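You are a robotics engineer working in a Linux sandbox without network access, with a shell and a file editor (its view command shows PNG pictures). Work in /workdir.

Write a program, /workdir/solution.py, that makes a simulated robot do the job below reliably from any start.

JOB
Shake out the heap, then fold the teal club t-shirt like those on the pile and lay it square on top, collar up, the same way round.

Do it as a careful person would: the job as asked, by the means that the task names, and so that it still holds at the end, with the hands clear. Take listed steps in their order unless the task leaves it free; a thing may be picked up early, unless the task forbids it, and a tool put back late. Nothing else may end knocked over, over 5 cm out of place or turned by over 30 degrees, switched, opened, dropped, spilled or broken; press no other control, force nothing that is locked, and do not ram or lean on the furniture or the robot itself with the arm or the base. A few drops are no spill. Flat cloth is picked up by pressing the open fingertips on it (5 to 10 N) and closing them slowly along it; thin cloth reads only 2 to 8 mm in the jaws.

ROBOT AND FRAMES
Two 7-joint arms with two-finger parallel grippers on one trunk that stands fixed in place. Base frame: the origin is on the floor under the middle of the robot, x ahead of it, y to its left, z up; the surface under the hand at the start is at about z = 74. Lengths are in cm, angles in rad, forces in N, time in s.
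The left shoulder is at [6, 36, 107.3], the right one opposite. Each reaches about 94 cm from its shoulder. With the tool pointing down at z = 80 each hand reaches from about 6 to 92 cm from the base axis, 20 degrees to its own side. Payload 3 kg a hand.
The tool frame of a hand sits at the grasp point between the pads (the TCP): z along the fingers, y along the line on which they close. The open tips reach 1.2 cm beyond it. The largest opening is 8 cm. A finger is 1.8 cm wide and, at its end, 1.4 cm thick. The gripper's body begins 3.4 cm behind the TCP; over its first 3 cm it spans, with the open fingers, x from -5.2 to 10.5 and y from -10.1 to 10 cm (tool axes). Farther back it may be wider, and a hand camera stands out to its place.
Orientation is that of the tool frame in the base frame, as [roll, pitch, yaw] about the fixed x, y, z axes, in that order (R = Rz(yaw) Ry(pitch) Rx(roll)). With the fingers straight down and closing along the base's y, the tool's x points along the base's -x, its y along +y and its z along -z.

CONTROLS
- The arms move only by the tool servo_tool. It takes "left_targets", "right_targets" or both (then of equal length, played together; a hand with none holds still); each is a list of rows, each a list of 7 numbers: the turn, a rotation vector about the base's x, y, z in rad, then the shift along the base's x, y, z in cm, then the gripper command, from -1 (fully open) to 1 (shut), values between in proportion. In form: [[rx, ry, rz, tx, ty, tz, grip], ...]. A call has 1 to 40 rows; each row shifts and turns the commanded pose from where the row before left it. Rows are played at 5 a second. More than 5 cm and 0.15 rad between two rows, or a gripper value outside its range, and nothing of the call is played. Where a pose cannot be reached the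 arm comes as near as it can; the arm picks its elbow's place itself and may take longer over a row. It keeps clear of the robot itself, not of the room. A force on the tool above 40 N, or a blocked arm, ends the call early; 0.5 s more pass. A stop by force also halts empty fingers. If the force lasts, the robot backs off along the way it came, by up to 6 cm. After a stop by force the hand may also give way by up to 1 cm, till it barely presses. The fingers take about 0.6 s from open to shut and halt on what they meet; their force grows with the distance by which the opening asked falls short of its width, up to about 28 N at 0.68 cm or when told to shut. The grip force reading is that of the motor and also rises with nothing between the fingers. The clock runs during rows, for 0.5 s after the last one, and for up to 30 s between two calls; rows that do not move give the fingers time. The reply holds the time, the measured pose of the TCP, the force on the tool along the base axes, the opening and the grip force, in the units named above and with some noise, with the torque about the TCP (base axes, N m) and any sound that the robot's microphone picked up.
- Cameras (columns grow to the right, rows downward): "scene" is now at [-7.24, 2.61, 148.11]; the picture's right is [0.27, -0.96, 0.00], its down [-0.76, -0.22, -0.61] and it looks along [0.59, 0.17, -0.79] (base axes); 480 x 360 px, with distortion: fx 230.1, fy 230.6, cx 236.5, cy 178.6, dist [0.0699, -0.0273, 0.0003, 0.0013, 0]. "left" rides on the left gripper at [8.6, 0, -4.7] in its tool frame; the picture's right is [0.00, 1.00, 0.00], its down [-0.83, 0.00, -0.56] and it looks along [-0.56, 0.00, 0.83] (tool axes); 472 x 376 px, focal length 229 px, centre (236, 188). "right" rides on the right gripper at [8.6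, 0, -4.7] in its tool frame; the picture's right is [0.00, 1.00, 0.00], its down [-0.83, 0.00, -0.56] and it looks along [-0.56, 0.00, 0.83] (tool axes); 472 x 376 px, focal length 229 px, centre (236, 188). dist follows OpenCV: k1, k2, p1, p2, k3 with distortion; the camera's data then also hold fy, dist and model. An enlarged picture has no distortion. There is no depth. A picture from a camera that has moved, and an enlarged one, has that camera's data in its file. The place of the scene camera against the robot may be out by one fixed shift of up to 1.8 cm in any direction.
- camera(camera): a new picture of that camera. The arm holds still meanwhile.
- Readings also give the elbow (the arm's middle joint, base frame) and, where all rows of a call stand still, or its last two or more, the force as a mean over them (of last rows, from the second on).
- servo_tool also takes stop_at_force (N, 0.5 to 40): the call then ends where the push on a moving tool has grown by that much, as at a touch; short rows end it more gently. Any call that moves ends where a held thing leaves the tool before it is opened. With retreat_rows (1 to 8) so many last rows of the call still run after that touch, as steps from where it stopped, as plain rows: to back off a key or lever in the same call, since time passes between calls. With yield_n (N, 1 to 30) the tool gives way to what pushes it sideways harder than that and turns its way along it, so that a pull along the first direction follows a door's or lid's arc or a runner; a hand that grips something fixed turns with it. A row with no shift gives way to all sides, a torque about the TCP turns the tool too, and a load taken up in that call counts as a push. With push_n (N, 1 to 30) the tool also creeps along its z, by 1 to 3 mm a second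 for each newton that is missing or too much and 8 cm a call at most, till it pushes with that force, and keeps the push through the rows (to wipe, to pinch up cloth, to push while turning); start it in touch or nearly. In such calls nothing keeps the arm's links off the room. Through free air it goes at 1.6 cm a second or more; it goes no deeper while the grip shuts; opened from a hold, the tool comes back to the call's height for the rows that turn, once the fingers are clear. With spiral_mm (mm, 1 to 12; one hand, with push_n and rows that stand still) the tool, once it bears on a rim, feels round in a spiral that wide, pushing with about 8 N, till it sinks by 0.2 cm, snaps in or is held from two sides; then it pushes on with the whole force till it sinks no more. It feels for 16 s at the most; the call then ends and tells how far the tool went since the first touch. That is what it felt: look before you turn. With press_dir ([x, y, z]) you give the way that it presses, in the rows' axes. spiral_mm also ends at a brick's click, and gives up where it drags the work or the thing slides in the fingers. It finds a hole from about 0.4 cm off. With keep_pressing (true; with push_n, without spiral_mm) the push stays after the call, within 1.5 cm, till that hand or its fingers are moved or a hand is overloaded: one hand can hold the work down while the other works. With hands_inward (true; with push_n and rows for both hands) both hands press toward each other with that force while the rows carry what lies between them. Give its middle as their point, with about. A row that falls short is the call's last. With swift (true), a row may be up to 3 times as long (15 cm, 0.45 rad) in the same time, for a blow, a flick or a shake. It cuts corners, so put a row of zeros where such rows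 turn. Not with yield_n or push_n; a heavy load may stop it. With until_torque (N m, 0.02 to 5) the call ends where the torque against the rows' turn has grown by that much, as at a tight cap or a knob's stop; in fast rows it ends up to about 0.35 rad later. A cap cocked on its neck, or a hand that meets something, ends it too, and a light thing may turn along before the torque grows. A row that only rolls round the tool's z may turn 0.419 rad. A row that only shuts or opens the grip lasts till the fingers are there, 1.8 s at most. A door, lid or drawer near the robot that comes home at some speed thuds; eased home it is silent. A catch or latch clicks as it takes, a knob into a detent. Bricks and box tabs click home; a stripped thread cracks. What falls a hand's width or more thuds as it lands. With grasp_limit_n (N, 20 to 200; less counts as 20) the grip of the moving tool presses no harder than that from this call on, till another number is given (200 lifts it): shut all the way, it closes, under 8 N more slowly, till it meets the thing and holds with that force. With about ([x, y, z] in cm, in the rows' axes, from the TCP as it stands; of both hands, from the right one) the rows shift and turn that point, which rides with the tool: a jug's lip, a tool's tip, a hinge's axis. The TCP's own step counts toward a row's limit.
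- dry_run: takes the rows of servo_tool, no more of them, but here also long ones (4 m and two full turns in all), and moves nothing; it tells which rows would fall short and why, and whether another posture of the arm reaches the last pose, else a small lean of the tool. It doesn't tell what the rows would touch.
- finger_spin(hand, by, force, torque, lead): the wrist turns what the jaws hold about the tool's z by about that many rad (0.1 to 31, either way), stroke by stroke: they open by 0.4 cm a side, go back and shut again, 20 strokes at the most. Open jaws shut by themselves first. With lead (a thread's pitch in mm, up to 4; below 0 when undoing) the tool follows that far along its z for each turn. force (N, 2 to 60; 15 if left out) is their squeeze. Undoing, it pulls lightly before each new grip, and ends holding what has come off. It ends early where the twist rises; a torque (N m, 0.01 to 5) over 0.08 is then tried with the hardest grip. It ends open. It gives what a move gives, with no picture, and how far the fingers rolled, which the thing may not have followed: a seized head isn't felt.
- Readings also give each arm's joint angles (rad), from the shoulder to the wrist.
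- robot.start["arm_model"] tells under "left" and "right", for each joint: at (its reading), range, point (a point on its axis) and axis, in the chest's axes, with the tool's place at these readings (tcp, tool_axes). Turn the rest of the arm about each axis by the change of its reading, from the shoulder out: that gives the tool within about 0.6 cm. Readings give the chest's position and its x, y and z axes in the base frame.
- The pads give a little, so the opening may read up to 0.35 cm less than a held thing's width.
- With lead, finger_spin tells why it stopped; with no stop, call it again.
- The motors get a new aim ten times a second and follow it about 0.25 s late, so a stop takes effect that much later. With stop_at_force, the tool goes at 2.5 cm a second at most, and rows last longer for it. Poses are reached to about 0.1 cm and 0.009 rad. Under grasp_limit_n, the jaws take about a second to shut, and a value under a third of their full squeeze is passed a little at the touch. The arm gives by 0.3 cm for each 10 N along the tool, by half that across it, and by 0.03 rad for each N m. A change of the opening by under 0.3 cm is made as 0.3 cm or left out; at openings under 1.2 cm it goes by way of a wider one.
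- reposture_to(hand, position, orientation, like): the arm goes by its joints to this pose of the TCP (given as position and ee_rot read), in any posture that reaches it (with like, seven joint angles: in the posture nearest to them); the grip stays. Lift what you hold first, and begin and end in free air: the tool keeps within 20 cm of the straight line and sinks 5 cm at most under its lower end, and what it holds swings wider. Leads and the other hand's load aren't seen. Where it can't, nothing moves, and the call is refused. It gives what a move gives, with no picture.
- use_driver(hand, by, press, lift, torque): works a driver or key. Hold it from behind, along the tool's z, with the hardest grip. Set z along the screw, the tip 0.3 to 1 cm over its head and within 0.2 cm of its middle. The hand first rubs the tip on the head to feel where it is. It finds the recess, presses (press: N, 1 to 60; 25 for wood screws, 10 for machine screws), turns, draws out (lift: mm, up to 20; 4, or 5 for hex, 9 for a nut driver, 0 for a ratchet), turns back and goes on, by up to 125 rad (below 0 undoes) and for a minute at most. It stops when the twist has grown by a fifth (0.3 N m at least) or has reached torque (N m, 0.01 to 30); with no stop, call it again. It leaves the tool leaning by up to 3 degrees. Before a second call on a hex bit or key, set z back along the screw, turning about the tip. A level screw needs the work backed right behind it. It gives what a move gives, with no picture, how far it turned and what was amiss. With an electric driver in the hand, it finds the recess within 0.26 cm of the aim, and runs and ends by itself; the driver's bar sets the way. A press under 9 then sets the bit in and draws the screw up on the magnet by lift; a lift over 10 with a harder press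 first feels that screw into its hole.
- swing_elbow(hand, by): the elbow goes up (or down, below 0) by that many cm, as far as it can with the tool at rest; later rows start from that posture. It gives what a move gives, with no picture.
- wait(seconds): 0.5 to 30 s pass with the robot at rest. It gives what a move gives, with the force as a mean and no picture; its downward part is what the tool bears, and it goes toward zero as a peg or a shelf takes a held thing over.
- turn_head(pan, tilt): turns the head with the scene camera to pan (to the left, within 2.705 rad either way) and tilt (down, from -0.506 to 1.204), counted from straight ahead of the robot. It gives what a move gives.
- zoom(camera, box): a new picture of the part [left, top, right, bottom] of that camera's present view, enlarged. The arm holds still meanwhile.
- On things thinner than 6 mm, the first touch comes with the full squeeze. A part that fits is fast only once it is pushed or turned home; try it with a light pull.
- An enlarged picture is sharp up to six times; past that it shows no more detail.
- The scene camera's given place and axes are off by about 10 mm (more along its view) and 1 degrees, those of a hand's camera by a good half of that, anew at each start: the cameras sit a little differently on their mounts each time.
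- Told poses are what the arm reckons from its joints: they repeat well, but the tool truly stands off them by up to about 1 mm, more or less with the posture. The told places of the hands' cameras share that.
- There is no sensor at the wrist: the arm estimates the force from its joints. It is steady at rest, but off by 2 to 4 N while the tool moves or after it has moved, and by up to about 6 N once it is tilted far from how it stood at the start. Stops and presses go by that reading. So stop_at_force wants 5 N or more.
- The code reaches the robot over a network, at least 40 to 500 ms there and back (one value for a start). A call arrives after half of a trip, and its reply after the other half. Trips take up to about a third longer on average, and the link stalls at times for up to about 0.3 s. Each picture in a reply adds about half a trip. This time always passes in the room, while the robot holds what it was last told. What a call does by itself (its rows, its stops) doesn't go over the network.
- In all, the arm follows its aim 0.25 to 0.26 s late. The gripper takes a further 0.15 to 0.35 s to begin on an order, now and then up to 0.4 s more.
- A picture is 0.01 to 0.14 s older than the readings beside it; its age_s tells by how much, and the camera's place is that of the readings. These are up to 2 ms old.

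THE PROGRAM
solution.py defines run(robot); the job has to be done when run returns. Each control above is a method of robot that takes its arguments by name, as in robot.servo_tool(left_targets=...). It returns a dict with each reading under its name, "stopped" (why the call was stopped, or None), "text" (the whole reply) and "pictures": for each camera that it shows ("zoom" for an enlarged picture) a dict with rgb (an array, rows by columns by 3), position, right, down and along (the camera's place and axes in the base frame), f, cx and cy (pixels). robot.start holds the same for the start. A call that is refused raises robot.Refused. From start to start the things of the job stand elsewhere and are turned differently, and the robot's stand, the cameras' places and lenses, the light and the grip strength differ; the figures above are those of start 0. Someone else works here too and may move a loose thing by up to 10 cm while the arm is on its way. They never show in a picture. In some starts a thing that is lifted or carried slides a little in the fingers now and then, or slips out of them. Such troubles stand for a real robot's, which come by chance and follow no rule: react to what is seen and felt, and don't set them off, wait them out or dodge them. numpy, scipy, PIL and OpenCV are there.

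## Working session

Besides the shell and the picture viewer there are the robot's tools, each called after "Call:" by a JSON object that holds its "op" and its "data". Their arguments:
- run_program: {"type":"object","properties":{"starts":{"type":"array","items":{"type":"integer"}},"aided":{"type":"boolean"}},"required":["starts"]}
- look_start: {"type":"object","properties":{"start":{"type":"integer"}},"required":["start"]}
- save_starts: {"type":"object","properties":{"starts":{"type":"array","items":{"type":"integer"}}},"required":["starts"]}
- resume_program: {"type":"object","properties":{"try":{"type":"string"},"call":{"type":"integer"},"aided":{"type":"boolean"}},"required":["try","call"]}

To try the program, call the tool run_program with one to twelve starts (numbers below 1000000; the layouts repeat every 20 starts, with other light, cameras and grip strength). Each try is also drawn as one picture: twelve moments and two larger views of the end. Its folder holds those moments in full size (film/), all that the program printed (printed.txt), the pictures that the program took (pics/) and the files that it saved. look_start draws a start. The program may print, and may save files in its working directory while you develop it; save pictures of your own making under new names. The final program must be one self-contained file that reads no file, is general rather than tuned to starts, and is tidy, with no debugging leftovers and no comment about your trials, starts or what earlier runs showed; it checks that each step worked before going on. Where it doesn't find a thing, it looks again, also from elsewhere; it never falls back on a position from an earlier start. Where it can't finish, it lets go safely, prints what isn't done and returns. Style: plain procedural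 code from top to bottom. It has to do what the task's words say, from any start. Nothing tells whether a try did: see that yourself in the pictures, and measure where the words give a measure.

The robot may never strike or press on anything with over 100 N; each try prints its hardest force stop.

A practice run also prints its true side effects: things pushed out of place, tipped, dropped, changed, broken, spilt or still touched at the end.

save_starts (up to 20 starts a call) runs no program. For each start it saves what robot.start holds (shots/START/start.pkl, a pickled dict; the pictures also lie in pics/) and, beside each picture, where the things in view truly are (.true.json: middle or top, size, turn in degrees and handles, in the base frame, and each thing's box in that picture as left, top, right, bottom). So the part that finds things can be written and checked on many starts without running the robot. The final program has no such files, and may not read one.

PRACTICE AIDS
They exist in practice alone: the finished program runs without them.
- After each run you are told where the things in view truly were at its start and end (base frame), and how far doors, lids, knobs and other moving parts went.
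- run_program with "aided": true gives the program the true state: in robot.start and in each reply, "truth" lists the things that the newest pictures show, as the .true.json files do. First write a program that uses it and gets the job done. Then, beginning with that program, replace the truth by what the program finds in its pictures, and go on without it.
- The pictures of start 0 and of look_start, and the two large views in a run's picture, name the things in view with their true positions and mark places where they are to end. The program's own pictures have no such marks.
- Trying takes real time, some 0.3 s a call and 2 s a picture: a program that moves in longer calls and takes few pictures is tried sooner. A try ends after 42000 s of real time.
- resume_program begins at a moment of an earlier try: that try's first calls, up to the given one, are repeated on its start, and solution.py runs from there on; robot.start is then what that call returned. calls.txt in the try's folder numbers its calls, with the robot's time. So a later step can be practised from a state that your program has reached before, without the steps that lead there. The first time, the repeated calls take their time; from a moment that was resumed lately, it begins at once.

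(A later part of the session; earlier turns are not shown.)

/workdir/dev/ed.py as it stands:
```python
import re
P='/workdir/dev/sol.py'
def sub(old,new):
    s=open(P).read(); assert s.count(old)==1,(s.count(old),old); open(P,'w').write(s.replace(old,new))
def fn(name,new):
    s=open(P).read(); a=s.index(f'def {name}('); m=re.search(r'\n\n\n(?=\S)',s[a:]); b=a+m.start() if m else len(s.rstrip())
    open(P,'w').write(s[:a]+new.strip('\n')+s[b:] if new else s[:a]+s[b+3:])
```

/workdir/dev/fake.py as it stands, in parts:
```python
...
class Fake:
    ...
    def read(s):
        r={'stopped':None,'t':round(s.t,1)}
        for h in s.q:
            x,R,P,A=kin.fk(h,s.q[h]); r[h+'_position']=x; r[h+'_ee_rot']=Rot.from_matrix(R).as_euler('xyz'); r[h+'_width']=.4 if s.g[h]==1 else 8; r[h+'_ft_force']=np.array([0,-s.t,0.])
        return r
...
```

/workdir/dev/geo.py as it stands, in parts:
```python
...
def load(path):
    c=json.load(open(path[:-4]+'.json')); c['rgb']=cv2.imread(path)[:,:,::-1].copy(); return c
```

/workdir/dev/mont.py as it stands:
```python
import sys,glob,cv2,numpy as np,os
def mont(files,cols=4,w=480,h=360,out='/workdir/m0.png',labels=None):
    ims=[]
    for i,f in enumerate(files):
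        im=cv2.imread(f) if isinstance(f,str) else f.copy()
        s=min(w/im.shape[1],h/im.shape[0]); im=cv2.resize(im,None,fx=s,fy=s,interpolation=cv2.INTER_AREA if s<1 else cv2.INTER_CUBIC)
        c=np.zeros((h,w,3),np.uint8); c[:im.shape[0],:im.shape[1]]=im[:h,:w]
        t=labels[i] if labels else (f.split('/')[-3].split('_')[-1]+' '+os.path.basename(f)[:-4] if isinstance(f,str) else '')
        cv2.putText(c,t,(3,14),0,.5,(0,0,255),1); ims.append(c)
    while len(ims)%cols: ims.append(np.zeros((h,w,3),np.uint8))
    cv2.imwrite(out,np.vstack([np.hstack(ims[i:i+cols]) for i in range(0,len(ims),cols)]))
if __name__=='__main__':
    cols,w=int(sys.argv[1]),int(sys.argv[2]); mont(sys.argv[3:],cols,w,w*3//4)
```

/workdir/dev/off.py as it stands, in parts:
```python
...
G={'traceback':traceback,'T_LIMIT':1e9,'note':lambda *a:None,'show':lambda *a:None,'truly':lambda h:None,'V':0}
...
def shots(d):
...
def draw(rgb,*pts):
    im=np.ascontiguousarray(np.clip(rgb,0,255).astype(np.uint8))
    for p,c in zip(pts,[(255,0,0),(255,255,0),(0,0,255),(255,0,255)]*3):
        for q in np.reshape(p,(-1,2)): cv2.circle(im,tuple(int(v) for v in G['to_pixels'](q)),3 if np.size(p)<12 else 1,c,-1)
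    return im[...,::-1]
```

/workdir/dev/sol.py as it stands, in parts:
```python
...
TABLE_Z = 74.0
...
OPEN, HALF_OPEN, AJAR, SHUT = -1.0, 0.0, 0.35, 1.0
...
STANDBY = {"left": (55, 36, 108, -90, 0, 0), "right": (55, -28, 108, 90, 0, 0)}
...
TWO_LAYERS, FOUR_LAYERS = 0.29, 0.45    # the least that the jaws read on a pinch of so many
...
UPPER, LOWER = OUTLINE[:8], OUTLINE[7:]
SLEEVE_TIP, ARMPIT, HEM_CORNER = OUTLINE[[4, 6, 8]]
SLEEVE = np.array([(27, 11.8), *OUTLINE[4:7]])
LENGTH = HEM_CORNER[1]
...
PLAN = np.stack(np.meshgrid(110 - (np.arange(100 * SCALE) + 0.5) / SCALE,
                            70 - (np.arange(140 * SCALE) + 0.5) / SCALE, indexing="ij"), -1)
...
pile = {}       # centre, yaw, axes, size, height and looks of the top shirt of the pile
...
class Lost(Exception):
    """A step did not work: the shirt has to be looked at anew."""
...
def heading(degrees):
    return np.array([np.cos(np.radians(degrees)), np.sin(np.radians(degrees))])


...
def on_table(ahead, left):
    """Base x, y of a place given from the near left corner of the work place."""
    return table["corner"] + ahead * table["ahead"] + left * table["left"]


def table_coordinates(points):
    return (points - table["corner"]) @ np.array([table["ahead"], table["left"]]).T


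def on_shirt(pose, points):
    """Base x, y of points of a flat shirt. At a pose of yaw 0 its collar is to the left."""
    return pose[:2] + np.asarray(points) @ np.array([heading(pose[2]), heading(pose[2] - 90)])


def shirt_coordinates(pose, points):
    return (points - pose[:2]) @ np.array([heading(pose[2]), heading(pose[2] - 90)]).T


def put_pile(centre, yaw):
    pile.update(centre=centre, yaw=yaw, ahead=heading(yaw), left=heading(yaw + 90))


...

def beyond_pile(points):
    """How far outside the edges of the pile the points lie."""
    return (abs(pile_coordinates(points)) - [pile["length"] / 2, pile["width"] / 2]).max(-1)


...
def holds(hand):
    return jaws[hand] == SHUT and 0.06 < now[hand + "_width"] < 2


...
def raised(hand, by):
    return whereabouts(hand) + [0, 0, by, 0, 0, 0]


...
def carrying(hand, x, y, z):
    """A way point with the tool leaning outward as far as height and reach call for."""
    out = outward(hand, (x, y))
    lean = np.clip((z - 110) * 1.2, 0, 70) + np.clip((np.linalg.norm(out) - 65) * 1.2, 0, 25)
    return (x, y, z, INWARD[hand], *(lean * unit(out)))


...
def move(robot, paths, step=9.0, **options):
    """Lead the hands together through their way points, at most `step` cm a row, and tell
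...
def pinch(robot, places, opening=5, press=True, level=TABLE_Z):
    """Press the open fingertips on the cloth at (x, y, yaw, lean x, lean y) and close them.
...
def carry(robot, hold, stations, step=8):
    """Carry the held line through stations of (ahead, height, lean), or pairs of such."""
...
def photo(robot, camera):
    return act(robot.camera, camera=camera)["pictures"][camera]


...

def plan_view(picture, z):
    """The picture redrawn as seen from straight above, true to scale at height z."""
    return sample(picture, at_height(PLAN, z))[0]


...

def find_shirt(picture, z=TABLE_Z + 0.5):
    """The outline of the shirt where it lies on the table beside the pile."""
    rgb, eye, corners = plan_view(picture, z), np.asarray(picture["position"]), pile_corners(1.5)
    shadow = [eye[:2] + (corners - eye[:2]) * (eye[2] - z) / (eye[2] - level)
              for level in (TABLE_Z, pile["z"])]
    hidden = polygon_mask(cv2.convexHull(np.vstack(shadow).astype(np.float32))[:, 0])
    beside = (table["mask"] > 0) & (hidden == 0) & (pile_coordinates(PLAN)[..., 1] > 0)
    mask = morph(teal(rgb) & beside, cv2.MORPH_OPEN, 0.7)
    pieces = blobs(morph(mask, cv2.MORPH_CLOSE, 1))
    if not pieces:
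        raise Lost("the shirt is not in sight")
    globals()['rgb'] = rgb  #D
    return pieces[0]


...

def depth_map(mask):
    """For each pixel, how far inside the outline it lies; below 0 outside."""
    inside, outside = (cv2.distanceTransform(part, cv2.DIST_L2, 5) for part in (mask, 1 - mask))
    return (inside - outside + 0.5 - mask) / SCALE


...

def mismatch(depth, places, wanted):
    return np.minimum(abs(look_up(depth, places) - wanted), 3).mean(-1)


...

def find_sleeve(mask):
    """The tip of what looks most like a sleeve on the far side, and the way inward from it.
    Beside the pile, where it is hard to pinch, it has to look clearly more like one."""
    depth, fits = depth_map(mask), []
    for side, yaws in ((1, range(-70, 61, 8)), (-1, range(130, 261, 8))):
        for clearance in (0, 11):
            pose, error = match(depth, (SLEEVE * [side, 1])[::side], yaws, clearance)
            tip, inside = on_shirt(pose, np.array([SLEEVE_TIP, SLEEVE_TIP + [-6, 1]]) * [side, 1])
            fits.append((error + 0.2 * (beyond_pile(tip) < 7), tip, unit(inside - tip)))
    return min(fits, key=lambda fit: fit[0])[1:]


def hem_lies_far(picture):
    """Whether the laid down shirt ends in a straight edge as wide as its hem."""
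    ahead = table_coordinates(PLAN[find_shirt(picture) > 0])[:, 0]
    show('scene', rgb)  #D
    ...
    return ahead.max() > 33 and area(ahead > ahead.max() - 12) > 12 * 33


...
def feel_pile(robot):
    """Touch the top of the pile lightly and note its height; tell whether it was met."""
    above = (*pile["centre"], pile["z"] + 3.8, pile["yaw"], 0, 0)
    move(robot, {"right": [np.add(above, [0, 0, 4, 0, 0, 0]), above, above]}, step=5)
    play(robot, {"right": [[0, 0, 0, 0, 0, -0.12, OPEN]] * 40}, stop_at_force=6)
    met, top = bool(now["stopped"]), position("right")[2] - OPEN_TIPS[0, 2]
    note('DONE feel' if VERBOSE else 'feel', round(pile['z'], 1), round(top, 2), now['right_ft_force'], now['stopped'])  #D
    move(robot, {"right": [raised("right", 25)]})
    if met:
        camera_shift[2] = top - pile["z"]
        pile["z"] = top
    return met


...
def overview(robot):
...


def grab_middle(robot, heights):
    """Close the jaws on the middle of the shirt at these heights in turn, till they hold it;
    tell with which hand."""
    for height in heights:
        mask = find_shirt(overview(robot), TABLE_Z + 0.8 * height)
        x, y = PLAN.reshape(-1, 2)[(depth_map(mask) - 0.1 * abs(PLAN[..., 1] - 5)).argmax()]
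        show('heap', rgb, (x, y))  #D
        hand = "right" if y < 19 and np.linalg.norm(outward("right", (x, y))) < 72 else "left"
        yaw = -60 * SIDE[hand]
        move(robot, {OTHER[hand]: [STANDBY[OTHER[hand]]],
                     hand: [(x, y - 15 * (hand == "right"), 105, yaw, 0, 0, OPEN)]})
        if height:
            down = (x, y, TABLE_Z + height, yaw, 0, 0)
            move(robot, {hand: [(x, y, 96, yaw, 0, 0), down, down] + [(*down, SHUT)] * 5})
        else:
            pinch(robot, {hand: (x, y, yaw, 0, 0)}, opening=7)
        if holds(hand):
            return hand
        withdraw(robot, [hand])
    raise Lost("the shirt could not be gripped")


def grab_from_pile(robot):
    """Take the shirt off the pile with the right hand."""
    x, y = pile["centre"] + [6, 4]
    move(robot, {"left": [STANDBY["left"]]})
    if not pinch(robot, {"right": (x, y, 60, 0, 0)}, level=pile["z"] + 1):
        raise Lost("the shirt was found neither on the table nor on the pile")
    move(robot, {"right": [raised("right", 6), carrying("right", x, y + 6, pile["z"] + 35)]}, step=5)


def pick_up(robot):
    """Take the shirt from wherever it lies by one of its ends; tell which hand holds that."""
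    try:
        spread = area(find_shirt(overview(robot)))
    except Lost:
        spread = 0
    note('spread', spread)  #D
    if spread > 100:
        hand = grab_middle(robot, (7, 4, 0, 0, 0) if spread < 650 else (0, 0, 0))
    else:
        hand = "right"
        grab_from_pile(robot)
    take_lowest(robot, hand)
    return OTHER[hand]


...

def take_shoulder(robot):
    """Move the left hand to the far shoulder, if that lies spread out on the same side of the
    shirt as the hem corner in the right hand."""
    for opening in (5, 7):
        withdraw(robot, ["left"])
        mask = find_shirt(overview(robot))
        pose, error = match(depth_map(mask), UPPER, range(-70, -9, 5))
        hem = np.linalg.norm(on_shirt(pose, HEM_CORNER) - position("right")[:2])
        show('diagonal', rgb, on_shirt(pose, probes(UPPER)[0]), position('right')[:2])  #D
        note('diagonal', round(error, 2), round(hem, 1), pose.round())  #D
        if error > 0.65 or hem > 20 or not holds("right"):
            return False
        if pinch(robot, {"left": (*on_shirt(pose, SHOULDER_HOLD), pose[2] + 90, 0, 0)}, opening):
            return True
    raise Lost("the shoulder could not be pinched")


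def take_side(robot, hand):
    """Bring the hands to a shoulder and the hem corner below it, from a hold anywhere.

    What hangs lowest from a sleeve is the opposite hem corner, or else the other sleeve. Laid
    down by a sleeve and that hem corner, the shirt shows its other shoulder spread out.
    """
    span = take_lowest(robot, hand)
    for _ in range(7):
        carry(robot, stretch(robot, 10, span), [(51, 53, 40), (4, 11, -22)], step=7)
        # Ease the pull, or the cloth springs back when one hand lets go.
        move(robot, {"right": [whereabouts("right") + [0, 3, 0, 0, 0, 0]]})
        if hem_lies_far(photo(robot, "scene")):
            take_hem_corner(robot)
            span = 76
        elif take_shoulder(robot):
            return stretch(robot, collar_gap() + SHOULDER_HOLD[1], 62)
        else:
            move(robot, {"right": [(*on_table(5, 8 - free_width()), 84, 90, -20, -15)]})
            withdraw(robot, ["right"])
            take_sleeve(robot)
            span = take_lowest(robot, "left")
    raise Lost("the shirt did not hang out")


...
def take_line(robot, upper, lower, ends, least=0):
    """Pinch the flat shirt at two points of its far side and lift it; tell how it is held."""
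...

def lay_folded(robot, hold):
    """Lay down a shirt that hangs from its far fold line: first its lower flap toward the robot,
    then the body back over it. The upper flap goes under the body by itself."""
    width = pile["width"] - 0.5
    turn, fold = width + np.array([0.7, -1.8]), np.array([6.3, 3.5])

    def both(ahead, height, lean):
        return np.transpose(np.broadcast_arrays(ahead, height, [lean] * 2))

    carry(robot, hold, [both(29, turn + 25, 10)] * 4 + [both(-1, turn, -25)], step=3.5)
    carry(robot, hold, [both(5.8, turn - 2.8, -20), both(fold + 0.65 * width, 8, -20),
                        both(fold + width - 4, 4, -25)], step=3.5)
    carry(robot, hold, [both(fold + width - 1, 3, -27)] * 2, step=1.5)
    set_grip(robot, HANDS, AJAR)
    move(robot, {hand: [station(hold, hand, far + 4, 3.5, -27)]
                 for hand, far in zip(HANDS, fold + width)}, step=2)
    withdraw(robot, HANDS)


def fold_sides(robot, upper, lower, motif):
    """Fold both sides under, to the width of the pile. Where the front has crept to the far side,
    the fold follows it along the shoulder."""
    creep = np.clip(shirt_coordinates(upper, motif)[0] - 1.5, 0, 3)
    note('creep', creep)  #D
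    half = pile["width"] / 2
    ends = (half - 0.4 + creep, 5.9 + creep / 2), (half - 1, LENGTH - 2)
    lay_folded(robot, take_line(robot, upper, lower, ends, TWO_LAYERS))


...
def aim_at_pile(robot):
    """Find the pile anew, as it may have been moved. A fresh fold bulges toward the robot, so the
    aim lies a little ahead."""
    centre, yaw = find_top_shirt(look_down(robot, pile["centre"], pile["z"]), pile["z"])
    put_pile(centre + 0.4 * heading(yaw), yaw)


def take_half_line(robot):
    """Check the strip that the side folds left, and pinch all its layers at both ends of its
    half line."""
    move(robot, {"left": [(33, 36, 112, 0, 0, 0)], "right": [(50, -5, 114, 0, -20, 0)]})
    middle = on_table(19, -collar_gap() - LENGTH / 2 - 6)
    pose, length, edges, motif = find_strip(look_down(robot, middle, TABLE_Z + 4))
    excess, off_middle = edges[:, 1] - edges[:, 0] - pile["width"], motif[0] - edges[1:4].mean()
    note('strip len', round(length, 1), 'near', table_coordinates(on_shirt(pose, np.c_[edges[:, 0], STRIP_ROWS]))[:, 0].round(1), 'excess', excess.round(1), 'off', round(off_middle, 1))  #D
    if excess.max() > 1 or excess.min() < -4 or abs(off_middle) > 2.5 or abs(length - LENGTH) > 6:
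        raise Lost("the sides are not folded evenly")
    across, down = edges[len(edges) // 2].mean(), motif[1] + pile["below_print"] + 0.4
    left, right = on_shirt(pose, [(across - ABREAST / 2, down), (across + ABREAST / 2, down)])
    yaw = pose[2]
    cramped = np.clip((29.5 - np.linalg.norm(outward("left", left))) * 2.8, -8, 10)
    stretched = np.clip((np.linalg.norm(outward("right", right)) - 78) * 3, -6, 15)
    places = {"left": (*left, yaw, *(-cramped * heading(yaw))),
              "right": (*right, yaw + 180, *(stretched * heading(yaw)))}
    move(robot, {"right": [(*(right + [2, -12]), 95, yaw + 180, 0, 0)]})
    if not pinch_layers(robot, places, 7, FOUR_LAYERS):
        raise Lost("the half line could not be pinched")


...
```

View /workdir/m1.png

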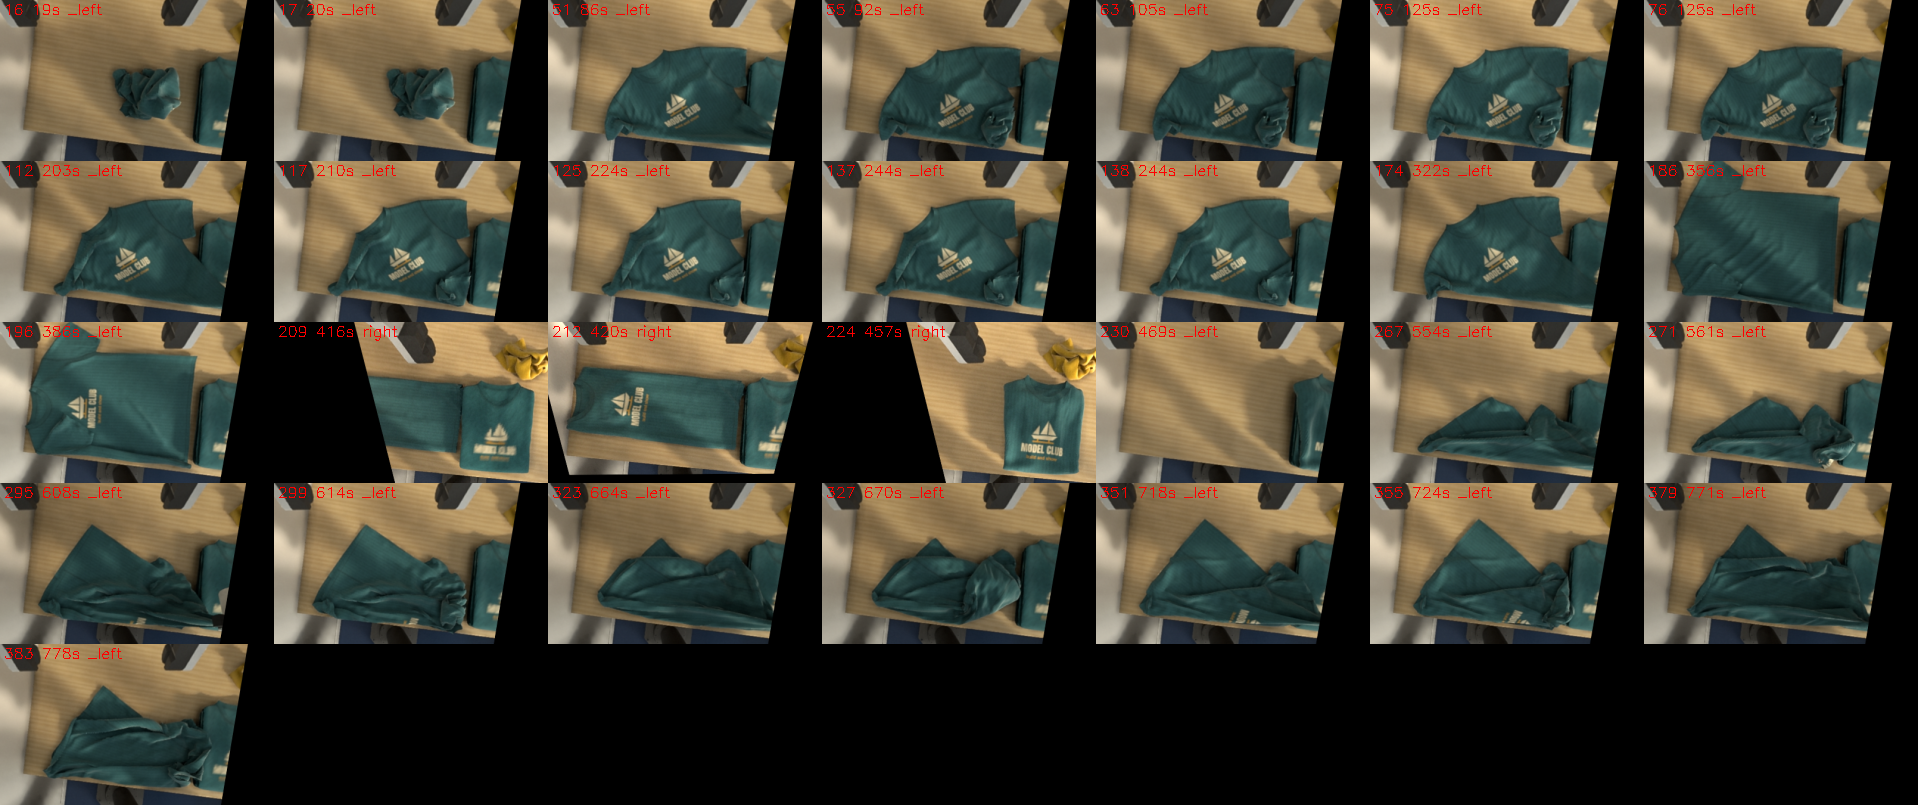

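View /workdir/m0.png

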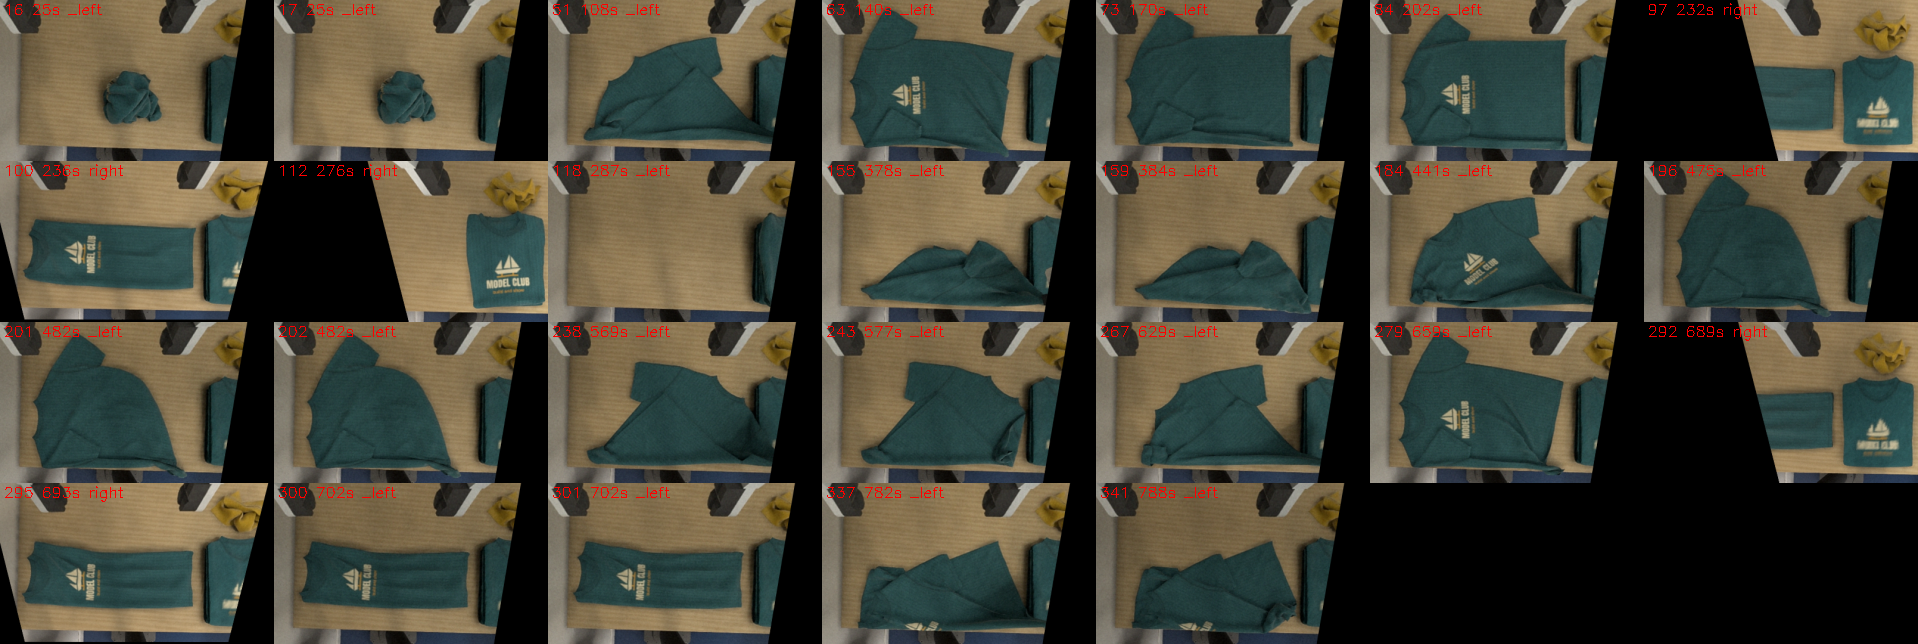

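```bash
cd /workdir && for s in 54 45 57; do grep -A3 -E '^\[1[234]\]' runs/034_start$s/log.txt | grep -v -E '^     (l|TRUE)' | sed 's/ elb.*//' | cut -c1-300; done; grep -h '# feel' runs/034*/log.txt runs/029*/log.txt | cut -c1-120; sed -n 12,15p runs/030_start45/calls.txt; cat dev/cor.py; python3 dev/cor.py runs/028_start* runs/034_start*
```

```text
[12] servo_tool measure_pile/feel_pile rows 9 real 5 t 20.6 
     r [ 47.2 -32.6  80.9] w 7.99 F [-2.2, -1.1, -0.3]
[13] servo_tool <genexpr>/measure_pile/feel_pile rows 40 real 8 t 25.4 stopped in row 19 (right hand): the force on the tool passed its limit at 40 N (the readings are from after the stop); the commanded pose is now the measured one
     r [ 47.1 -32.6  79. ] w 7.99 F [-0.5, 0.7, 0.4]
--
[14] servo_tool measure_pile/feel_pile rows 3 real 4 t 27.1 
     r [ 47.1 -32.6 103.9] w 7.99 F [-0.9, -2.6, -2.7]
[12] servo_tool measure_pile/feel_pile rows 9 real 4 t 14.3 
     r [ 47.  -34.6  80.8] w 7.99 F [0.4, 0.6, 1.0]
[13] servo_tool <genexpr>/measure_pile/feel_pile rows 40 real 7 t 18.7 stopped in row 19 (right hand): the force on the tool changed by as much as was asked; the commanded pose now lies on the row's line, as far along as the tool got
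     r [ 47.  -34.5  79. ] w 7.99 F [0.0, 1.1, 3.5]
--
[14] servo_tool measure_pile/feel_pile rows 3 real 3 t 19.9 
     r [ 47.  -34.6 103.8] w 7.99 F [0.2, 0.8, 0.0]
[12] servo_tool measure_pile/feel_pile rows 9 real 4 t 16.4 
     r [ 45.9 -33.   81. ] w 7.99 F [0.3, -1.1, -0.1]
[13] servo_tool <genexpr>/measure_pile/feel_pile rows 40 real 6 t 20.8 stopped in row 18 (right hand): the force on the tool changed by as much as was asked; the commanded pose now lies on the row's line, as far along as the tool got
     r [ 45.8 -33.   79.1] w 7.99 F [0.1, -1.0, 2.3]
--
[14] servo_tool measure_pile/feel_pile rows 3 real 3 t 22.2 
     r [ 45.8 -33.1 104.1] w 7.99 F [0.1, -2.5, -0.6]
  # feel 77.0 77.77 [0.0, 1.1, 3.5] stopped in row 19 (right hand): the force on the tool changed by as much as was aske
  # feel 77.0 77.84 [-0.9, -0.6, 3.7] stopped in row 17 (right hand): the force on the tool changed by as much as was as
  # feel 77.4 77.95 [0.1, -0.1, 3.6] stopped in row 19 (right hand): the force on the tool changed by as much as was ask
  # feel 78.6 77.89 [0.9, 1.9, 1.8] stopped in row 31 (right hand): the force on the tool changed by as much as was aske
  # feel 77.4 77.8 [-0.3, -1.0, 2.1] stopped in row 22 (right hand): the force on the tool changed by as much as was ask
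  # feel 77.2 77.83 [-0.5, 0.7, 0.4] stopped in row 19 (right hand): the force on the tool passed its limit at 40 N (the
  # feel 77.8 77.8 [0.6, 0.9, 2.4] stopped in row 26 (right hand): the force on the tool changed by as much as was asked
  # feel 76.8 77.84 [0.7, 0.4, 0.2] stopped in row 16 (right hand): the force on the tool changed by as much as was aske
  # feel 77.2 77.92 [0.1, -1.0, 2.3] stopped in row 18 (right hand): the force on the tool changed by as much as was ask
  # feel 77.0 77.82 [0.7, -3.2, 2.2] stopped in row 17 (right hand): the force on the tool changed by as much as was ask
  # feel 76.8 77.84 [-1.7, 0.1, 1.4] stopped in row 16 (right hand): the force on the tool changed by as much as was ask
  # feel 76.8 77.83 [-1.0, 0.1, 2.8] stopped in row 16 (right hand): the force on the tool changed by as much as was ask
12 13.9 s servo_tool
13 18.2 s servo_tool
14 19.4 s servo_tool
15 20.8 s turn_head
import re,glob,numpy as np,pickle
R=[]
for d in sorted(glob.glob('runs/02[68]_start*')+glob.glob('runs/03?_start*')):
    try: pile=pickle.load(open(d+'/state.pkl','rb'))[1]
    except: continue
    for l in open(d+'/log.txt'):
        if '# strip len' in l:
            ln=float(l.split()[3]); ex=np.array(re.search(r'excess \[(.*?)\]',l).group(1).split(),float); off=float(l.split()[-1])
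        if '# pinch pinch_layers' in l: w=eval(re.search(r'\{.*\}',l).group(0))
        if '# PLACED' in l:
            v=[float(x) for x in re.findall(r'-?\d+\.?\d*',l)]
            row=[pile['z'],ln,(ex[:4].mean()+pile['width'])*69.5/ln,off,w['l'][1],w['r'][1],v[0],v[1],v[2],v[3],v[4],max(v[7:10]),max(v[12:15]),v[16]]
            R.append(row); print(d[5:].ljust(12),' '.join('%6.2f'%x for x in row))
R=np.array(R); names='z len width off wl wr px py yaw far near left right wide'.split()
print(' '*12,' '.join(n.rjust(6) for n in names)); print('mean'.ljust(12),' '.join('%6.2f'%x for x in R.mean(0))); print('sd'.ljust(12),' '.join('%6.2f'%x for x in R.std(0)))
for n,r in zip(names,np.corrcoef(R.T)): print(n.ljust(12),' '.join('%6.2f'%x for x in r))
026_start17   78.00  70.70  27.81   0.40   0.74   0.67  -0.30  -0.20  -1.00  -0.70   0.80   1.30   0.40   1.70
026_start20   77.40  69.00  25.74  -0.30   0.62   0.62   0.70   0.00   1.00   1.60  -0.10   1.00   0.70   1.30
026_start23   77.60  67.50  26.69   0.40   0.73   0.59   1.00  -1.00  -1.00   1.00  -0.10   0.00   0.30   0.20
026_start25   76.60  67.80  27.14   1.80   0.71   0.75  -0.10  -2.20  -2.00   0.80   0.50  -0.10   1.30   1.20
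026_start25   76.60  67.90  25.98   1.00   0.82   0.78  -0.30  -1.20   0.00   0.40   0.60   0.40   0.20   0.40
026_start26   78.40  69.70  26.39   0.40   0.71   0.69   0.20   0.30   2.00  -0.50   0.70   0.70  -0.80  -0.20
026_start27   77.00  67.90  25.06   0.50   0.85   0.64   0.00   0.00   3.00   0.00   0.60   0.60  -0.20   0.30
026_start31   76.20  68.80  26.41   0.20   0.70   0.70  -2.00  -0.00   1.00  -1.10   1.40   3.00   0.60   3.50
026_start31   76.20  68.30  25.62   0.20   0.67   0.74  -1.70  -0.30   0.00  -1.20   1.20   0.90   1.00   1.70
026_start33   78.00  69.00  26.06   1.10   0.74   0.70   0.80  -0.20   2.00   0.00  -0.20   0.90  -0.60   0.30
026_start36   77.40  69.50  25.57   1.20   0.69   0.76   0.50  -1.30  -1.00   1.00   0.00   0.50   0.80   1.30
026_start38   77.40  68.10  25.92   0.20   0.78   0.62   0.40   1.00   4.00   0.40   0.40   1.90  -0.60   1.00
026_start39   77.80  69.30  25.62   0.60   0.78   0.75   0.80  -0.50   1.00   0.80  -0.20   0.30   0.50   0.80
026_start9    76.80  67.90  26.43  -0.30   0.78   0.75  -0.50  -0.30   2.00   0.30   0.30   0.10   1.10   1.10
028_start19   76.60  67.60  26.04   0.80   0.73   0.73   0.20  -0.80   0.00   0.50  -0.20   1.50   0.50   1.80
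028_start21   77.00  69.20  27.81   1.60   0.80   0.73   0.50  -2.00  -1.00   0.50   0.10   0.40   1.40   1.40
028_start22   77.40  68.20  26.30   1.20   0.77   0.72   0.80  -1.00   0.00   0.60  -0.20   1.30   1.00   2.30
028_start24   78.20  71.00  26.71   1.80   0.76   0.70   0.70  -1.20   0.00   0.30   0.40   1.50   0.50   1.80
028_start28   77.80  70.80  26.28  -1.30   0.77   0.69   0.50   1.50   0.00   0.00   0.60   1.70   0.40   2.00
028_start30   76.40  67.90  27.28   1.10   0.77   0.77  -0.50  -1.50   0.00  -0.10   0.70   1.10   0.80   1.80
028_start32   77.80  70.30  26.89   2.00   0.66   0.70   1.00  -2.20   0.00   0.60  -0.20   1.00   0.50   1.20
028_start32   77.80  70.30  26.87   1.90   0.67   0.74   0.90  -2.30  -2.00   1.20   0.00   0.00   1.30   1.20
028_start33   78.00  69.20  25.96   0.50   0.57   0.55   0.80  -0.50   1.00   0.90   0.10   0.40  -0.10   0.20
028_start34   78.00  68.80  26.71   2.20   0.77   0.71   1.30  -1.70   1.00   0.90  -0.30   1.20   0.00   0.70
028_start35   76.40  67.50  26.23   1.50   0.73   0.73   0.30  -1.50   1.00   0.90  -0.10   1.00   2.00   2.20
028_start38   77.00  68.00  25.45  -0.30   0.70   0.78   0.50   0.80   1.00   0.10   0.10   2.40   0.10   2.20
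034_start45   77.77  69.00  26.57   1.20   0.72   0.63   1.00  -0.70   2.00   0.70  -0.30   1.70  -0.30   1.40
034_start49   77.84  67.90  27.98  -0.40   0.84   0.77   0.00   0.00  -2.00   1.00   0.40   2.10   0.30   2.00
034_start50   77.95  69.80  26.43   2.10   0.67   0.78   0.70  -2.30   0.00   0.70  -0.00   0.80  -0.00   0.60
034_start52   77.89  69.70  26.00   1.40   0.86   0.70   0.30  -1.00   1.00   0.30   0.40   1.30   0.50   1.70
034_start53   77.80  69.80  25.34   0.40   0.84   0.84   0.50   0.50   4.00   0.70   0.50   2.00   0.00   2.00
034_start54   77.83  69.30  25.97   0.20   0.74   0.52   1.00   0.30   1.00   0.40   0.10  -0.00  -0.20  -0.50
034_start55   77.80  70.10  25.38  -1.30   0.68   0.76  -0.20   0.80  -1.00   0.10   0.80   1.00   1.10   2.00
034_start56   77.84  69.00  25.48   1.00   0.49   0.58   0.70  -1.80  -2.00   1.50   0.00   0.20   1.00   1.20
034_start57   77.92  69.50  26.56   1.40   0.71   0.58   0.80  -1.50   1.00   0.40   0.20   1.30   0.30   1.50
034_start58   77.82  69.90  24.63  -1.10   0.81   0.66  -0.40   2.00   3.00  -0.00   0.80   0.90   0.60   1.20
034_start59   77.84  70.10  26.67   1.70   0.68   0.65   0.80  -1.80   0.00   0.70   0.00   0.50   0.30   0.80
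034_start69   77.83  68.30  27.31   1.10   0.72   0.70   0.70  -1.80  -2.00   1.30   0.30   0.10   0.80   0.80
                  z    len  width    off     wl     wr     px     py    yaw    far   near   left  right   wide
mean          77.47  69.02  26.30   0.74   0.73   0.70   0.33  -0.67   0.45   0.45   0.27   0.97   0.46   1.27
sd             0.60   0.99   0.75   0.91   0.07   0.07   0.69   1.09   1.57   0.62   0.41   0.72   0.59   0.78
z              1.00   0.66   0.04   0.05  -0.10  -0.32   0.65   0.07   0.03   0.29  -0.31  -0.10  -0.46  -0.40
len            0.66   1.00   0.00   0.02  -0.14  -0.09   0.22   0.07  -0.03  -0.11   0.08   0.05  -0.12   0.01
width          0.04   0.00   1.00   0.40   0.08   0.09   0.08  -0.51  -0.54   0.07  -0.07  -0.03   0.17   0.08
off            0.05   0.02   0.40   1.00  -0.11   0.07   0.39  -0.89  -0.24   0.31  -0.47  -0.26   0.10  -0.16
wl            -0.10  -0.14   0.08  -0.11   1.00   0.37  -0.14   0.28   0.36  -0.25   0.20   0.23  -0.15   0.08
wr            -0.32  -0.09   0.09   0.07   0.37   1.00  -0.30  -0.10  -0.12  -0.13   0.17   0.22   0.30   0.42
px             0.65   0.22   0.08   0.39  -0.14  -0.30   1.00  -0.30  -0.04   0.72  -0.85  -0.28  -0.25  -0.45
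py             0.07   0.07  -0.51  -0.89   0.28  -0.10  -0.30   1.00   0.56  -0.44   0.43   0.43  -0.38   0.11
yaw            0.03  -0.03  -0.54  -0.24   0.36  -0.12  -0.04   0.56   1.00  -0.28   0.08   0.34  -0.54  -0.12
far            0.29  -0.11   0.07   0.31  -0.25  -0.13   0.72  -0.44  -0.28   1.00  -0.74  -0.39   0.19  -0.25
near          -0.31   0.08  -0.07  -0.47   0.20   0.17  -0.85   0.43   0.08  -0.74   1.00   0.28   0.04   0.32
left          -0.10   0.05  -0.03  -0.26   0.23   0.22  -0.28   0.43   0.34  -0.39   0.28   1.00  -0.25   0.70
right         -0.46  -0.12   0.17   0.10  -0.15   0.30  -0.25  -0.38  -0.54   0.19   0.04  -0.25   1.00   0.49
wide          -0.40   0.01   0.08  -0.16   0.08   0.42  -0.45   0.11  -0.12  -0.25   0.32   0.70   0.49   1.00
```

```bash
cd /workdir && cat > dev/t_dg.py <<'E'
from off import *
import pickle
R=[]
mis=G['mismatch']
def mis2(depth,places,wanted):
    e=np.minimum(abs(G['look_up'](depth,places)-wanted),3)
    return np.where(G['beyond_pile'](places)<3,0.6,e).mean(-1)
for d in sorted(glob.glob('runs/02[1-8]_start*')+glob.glob('runs/034_start*')):
    try: S=list(shots(d))
    except Exception as e: continue
    L=open(d+'/log.txt').read().split('\n')
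    for n,who,f,T in S:
        if 'take_shoulder' not in who: continue
        i=next(k for k,l in enumerate(L) if l.startswith('[%d] '%n))
        h=[l for l in L[:i] if '# ' in l and 'holds' in l]
        if not h or 'None' in h[-1]: continue
        a,b=[eval(x) for x in re.findall(r'\[.*?\]',h[-1])]
        nm=lambda a:['h0','h1','s0','s1','nk'][a.index(min(a))]+':%d'%min(a)
        r=np.array(re.search(r'\[(.*?)\]',[l for l in L[:i] if l.startswith('     r ')][-1]).group(1).split(),float)
        p=geo.load(f); depth=G['depth_map'](G['find_shirt'](p)); row=[]
        for m,part in ((mis,G['UPPER']),(mis2,G['UPPER']),(mis2,G['UPPER'][1:])):
            G['mismatch']=m; pose,e=G['match'](depth,part,range(-70,-9,5)); row+=[e,np.linalg.norm(G['on_shirt'](pose,G['HEM_CORNER'])-r[:2])]
        R.append((row,d[5:],n,nm(a),nm(b),draw(G['plan_view'](p,74.5)*1.2,G['on_shirt'](pose,G['probes'](G['UPPER'])[0]))[90:360,40:500]))
R.sort(key=lambda r:r[0][0]); print(len(R))
R=[r for r in R if 0.45<r[0][0]<1.1]
for r in R: print(r[1].ljust(12),'%4d'%r[2],r[3].ljust(6),r[4].ljust(6),'%.2f/%4.1f  %.2f/%4.1f  %.2f/%4.1f'%tuple(r[0]))
mont([r[5] for r in R],7,274,161,labels=['%s %s %.2f/%.0f'%(r[3],r[4],*r[0][2:4]) for r in R])
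E
time python3 dev/t_dg.py
```

```text
136
028_start24   107 s1:2   h1:2   0.46/10.5  0.30/10.5  0.31/10.4
026_start31   172 s1:3   h1:3   0.49/ 9.4  0.47/ 9.5  0.43/ 9.5
021_start13    89 s1:3   h1:3   0.50/ 5.5  0.50/ 5.5  0.43/ 4.2
034_start69    51 s1:1   h1:3   0.53/16.9  0.42/17.3  0.35/17.3
026_start9     47 s1:2   h1:3   0.54/13.3  0.32/13.8  0.30/13.9
028_start19   102 s1:2   h1:3   0.55/12.1  0.55/12.1  0.48/10.5
034_start49   174 s1:2   h1:2   0.57/ 7.9  0.40/ 7.9  0.37/ 8.1
034_start49   112 s1:2   h1:2   0.70/ 9.7  0.34/10.7  0.35/10.7
034_start49    51 s1:1   h1:2   0.74/15.8  0.40/17.6  0.37/17.2
028_start38    48 s1:1   h1:9   0.77/28.7  0.52/30.6  0.51/30.1
026_start25    47 s1:2   h1:12  0.78/23.6  0.56/28.3  0.54/26.3
034_start49   379 h0:13  nk:8   0.79/23.0  0.83/42.4  0.59/46.2
028_start35   250 h1:22  nk:2   0.80/18.4  0.80/18.4  0.73/18.2
023_start9     61 s1:2   h1:5   0.80/ 8.7  0.64/ 9.3  0.46/ 9.0
021_start3     89 h0:3   nk:1   0.83/29.6  0.70/45.6  0.50/45.7
034_start50   107 s1:6   h1:4   0.85/10.9  0.85/10.9  0.83/10.8
034_start49   351 h1:16  nk:3   0.86/24.3  0.74/46.7  0.55/47.0
034_start49   295 h1:15  nk:1   0.88/24.1  0.98/41.7  0.77/49.1
034_start55    51 nk:3   h1:12  0.94/36.5  0.81/41.0  0.64/42.2
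028_start24    47 nk:3   h1:5   0.94/34.0  0.69/36.2  0.50/36.2
023_start10    47 s1:14  h1:2   0.96/10.1  0.96/10.1  1.02/27.2
028_start33    47 nk:2   h1:10  0.97/22.6  0.89/28.5  0.72/22.5
021_start3    113 s0:2   s1:0   0.99/38.4  0.73/40.0  0.67/44.8
021_start13    40 nk:4   h1:14  1.05/32.9  0.79/36.3  0.61/37.3
021_start0    148 nk:19  h1:15  1.05/12.8  1.05/12.8  0.89/12.9
028_start30    48 nk:6   h0:5   1.07/29.1  0.62/38.6  0.56/33.8
028_start19    47 s1:3   h1:3   1.07/17.7  1.00/29.2  0.90/17.9
028_start38   121 s1:1   h1:2   1.08/14.8  0.90/28.2  0.89/32.3
023_start17   181 s0:2   h0:17  1.08/27.4  1.08/27.4  1.04/37.5
real	0m42.052s
user	0m40.819s
sys	0m0.850s
```

View /workdir/m0.png

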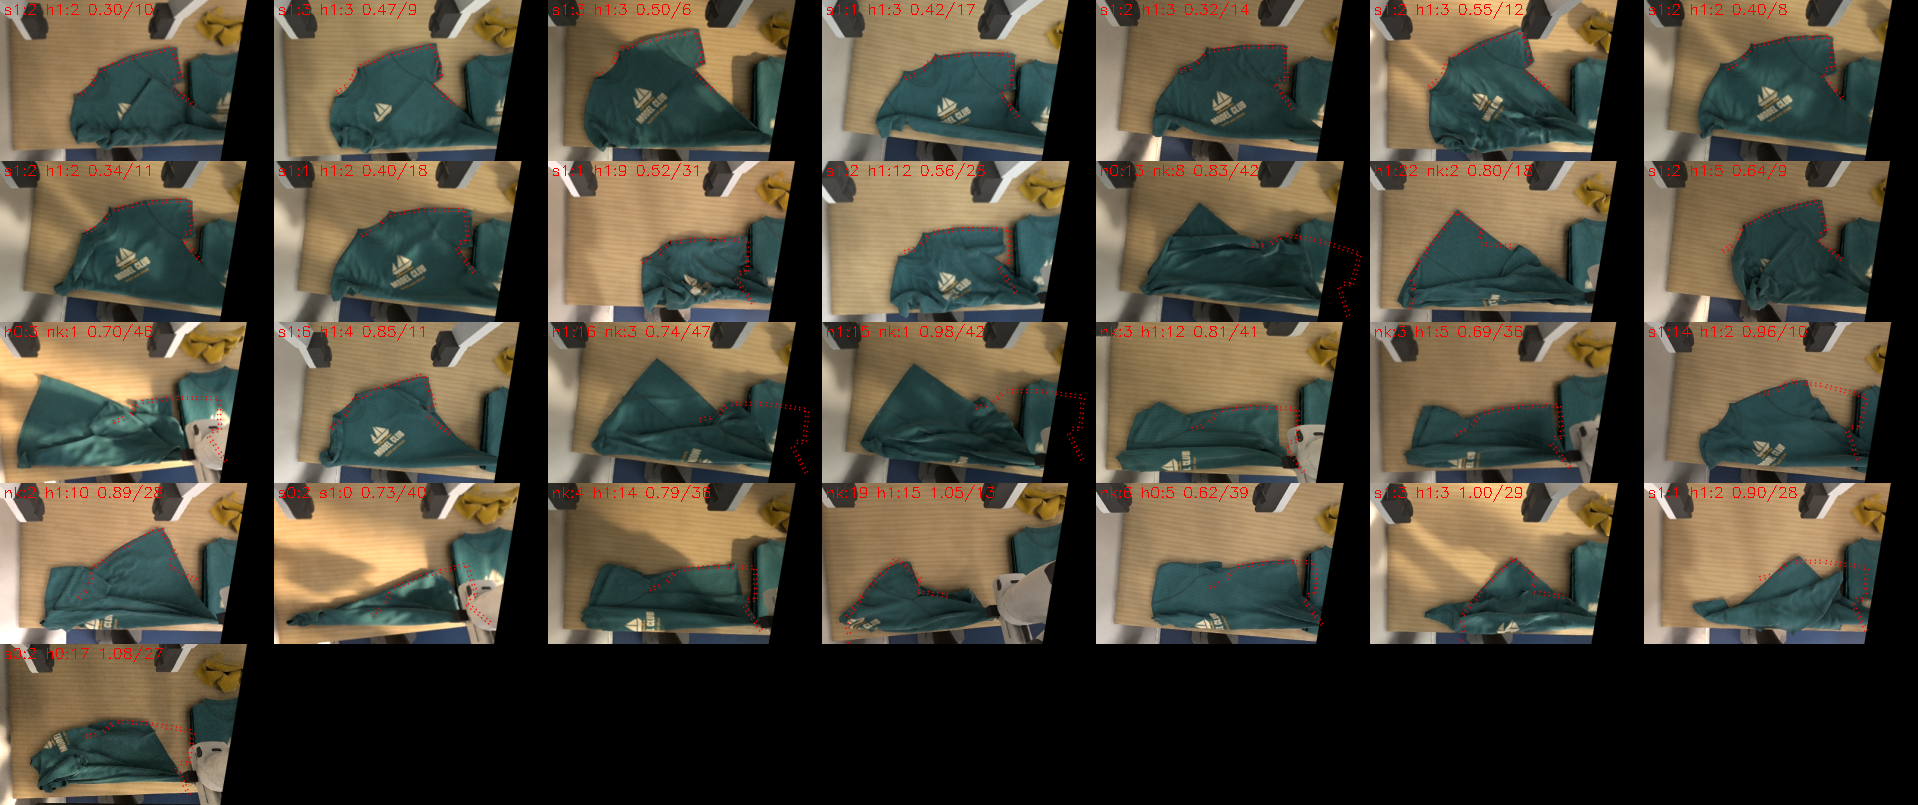

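```bash
cd /workdir/dev && cp sol.py sol_034.py && python3 - <<'E'
from ed import *
sub('if error > 0.65 or hem > 20 or not holds("right"):','if error + hem / 50 > 1.1 or hem > 20 or not holds("right"):')
sub('''    for _ in range(7):
        carry(robot, stretch''','''    for rounds_left in (3, 2, 1, 0):
        carry(robot, stretch''')
sub('''        if hem_lies_far(photo(robot, "scene")):''','''        if rounds_left and hem_lies_far(photo(robot, "scene")):''')
sub('''        else:
            move(robot, {"right": [(*on_table(5, 8''','''        elif rounds_left:
            move(robot, {"right": [(*on_table(5, 8''')
sub('[[0, 0, 0, 0, 0, -0.12, OPEN]] * 40','[[0, 0, 0, 0, 0, -0.07, OPEN]] * 70')
sub('''def grab_middle(robot, heights):
    """Close the jaws on the middle of the shirt at these heights in turn, till they hold it;
    tell with which hand."""
    for height in heights:
        mask = find_shirt(overview(robot), TABLE_Z + 0.8 * height)
        x, y = PLAN.reshape(-1, 2)[(depth_map(mask) - 0.1 * abs(PLAN[..., 1] - 5)).argmax()]
''','''def grab_from_table(robot, spread):
    """Close the jaws on the shirt, on a heap lower and lower, till they hold it; tell with
    which hand."""
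    for index, height in enumerate((7, 4, 0, 0, 0) if spread < 650 else (0, 0, 0)):
        mask = find_shirt(overview(robot), TABLE_Z + 0.8 * height)
        x, y = find_hold(mask, by_shoulder=spread > 1400 and index == 0)
''')
sub('''def find_sleeve(mask):''','''def find_hold(mask, by_shoulder):
    """Where to pick the shirt up: in its middle, or where a laid out shirt has its far shoulder."""
    depth = depth_map(mask)
    if by_shoulder:
        merit = 20 * np.minimum(depth, 3) - abs(table_coordinates(PLAN) - [45, -17]) @ [1, 3]
    else:
        merit = depth - 0.1 * abs(PLAN[..., 1] - 5)
    return PLAN.reshape(-1, 2)[merit.argmax()]


def find_sleeve(mask):''')
sub('hand = grab_middle(robot, (7, 4, 0, 0, 0) if spread < 650 else (0, 0, 0))','hand = grab_from_table(robot, spread)')
fn('grab_from_pile','''
def grab_from_pile(robot):
    """Take the shirt off the pile with the right hand, by a shoulder or else by its chest."""
    move(robot, {"left": [STANDBY["left"]]})
    for ahead, left in ((pile["length"] / 2 - 7, pile["width"] / 2 - 5), (4, 3)):
        x, y = pile["centre"] + ahead * pile["ahead"] + left * pile["left"]
        if pinch(robot, {"right": (x, y, 80, 0, 0)}, opening=6, level=pile["z"] + 1):
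            lifted = carrying("right", x, y + 6, pile["z"] + 35)
            move(robot, {"right": [raised("right", 6), lifted]}, step=5)
            return
    raise Lost("the shirt was found neither on the table nor on the pile")
''')
sub('def lay_folded(robot, hold):','def lay_folded(robot, hold, width):')
sub('''    width = pile["width"] - 0.5
''','')
sub('''    the fold follows it along the shoulder."""
    creep = np.clip(shirt_coordinates(upper, motif)[0] - 1.5, 0, 3)
''','''    the fold follows it along the shoulder, and the strip comes out wider unless laid narrower."""
    creep = shirt_coordinates(upper, motif)[0] - 1.5
''')
sub('''    half = pile["width"] / 2
    ends = (half - 0.4 + creep, 5.9 + creep / 2), (half - 1, LENGTH - 2)
    lay_folded(robot, take_line(robot, upper, lower, ends, TWO_LAYERS))''','''    half, follow = pile["width"] / 2, np.clip(creep, 0, 3)
    ends = (half - 0.4 + follow, 5.9 + follow / 2), (half - 1, LENGTH - 2)
    hold = take_line(robot, upper, lower, ends, TWO_LAYERS)
    lay_folded(robot, hold, pile["width"] - 0.6 - np.clip(0.4 * creep, -0.9, 0.5))''')
sub('''    """Find the pile anew, as it may have been moved. A fresh fold bulges toward the robot, so the
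    aim lies a little ahead."""''','''    """Find the pile anew, as it may have been moved. A fresh fold bulges toward the robot and on
    the side of its outer flap, so the aim lies a little the other way."""''')
sub('put_pile(centre + 0.4 * heading(yaw), yaw)','put_pile(centre + 0.4 * heading(yaw) + 0.3 * heading(yaw - 90), yaw)')
sub('excess.min() < -4 or','excess.min() < -4.5 or')
E
diff sol_034.py sol.py | grep -c '^[<>]'; cat t_all.py
```

```text
67
from off import *
G['placed']=lambda m,c,y,b,w: print(' bulge %.1f wide %.1f out %.1f'%(b,w,G['beyond_pile'](G['PLAN'][m>0]).max()),end='')
class Stop(Exception): pass
def stop(*a,**k): raise Stop()
for d in sorted(glob.glob('runs/028_start*')):
    S=list(shots(d)); P=G['pile']; G['camera_shift'][2]=77.85-P['z']; P['z']=77.85; G['put_pile'](P['centre']+.4*P['ahead'],P['yaw']); G['now']['t']=250
    for i,(n,who,f,T) in enumerate(S):
        p=geo.load(f); G['overview']=lambda r:p
        if 'look_down' in who: p['position']=p['position']+G['camera_shift']
        if who.endswith('check_pile/look_down/photo'):
            G['look_down']=lambda *a:p; G['close_up']=lambda *a:p; print(d,end='')
            try: G['check_pile'](None); print(' ok')
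            except G['Lost'] as e: print('  ',e)
        if 'turn_print_up/overview' in who:
            G['take_line']=stop
            try: G['fold_sides'](None,*G['turn_print_up'](None))
            except Stop: pass
        if 'take_half_line' in who: r=G['find_strip'](p); print('   strip %.1f'%r[1],(np.diff(r[2])[:,0]-P['width']).round(1))
        if who.endswith('take_side/photo'): G['hem_lies_far'](p)
        if who.endswith('pick_up/overview/photo'):
            G['grab_middle']=G['grab_from_pile']=stop
            try: G['pick_up'](None)
            except Stop: pass
```

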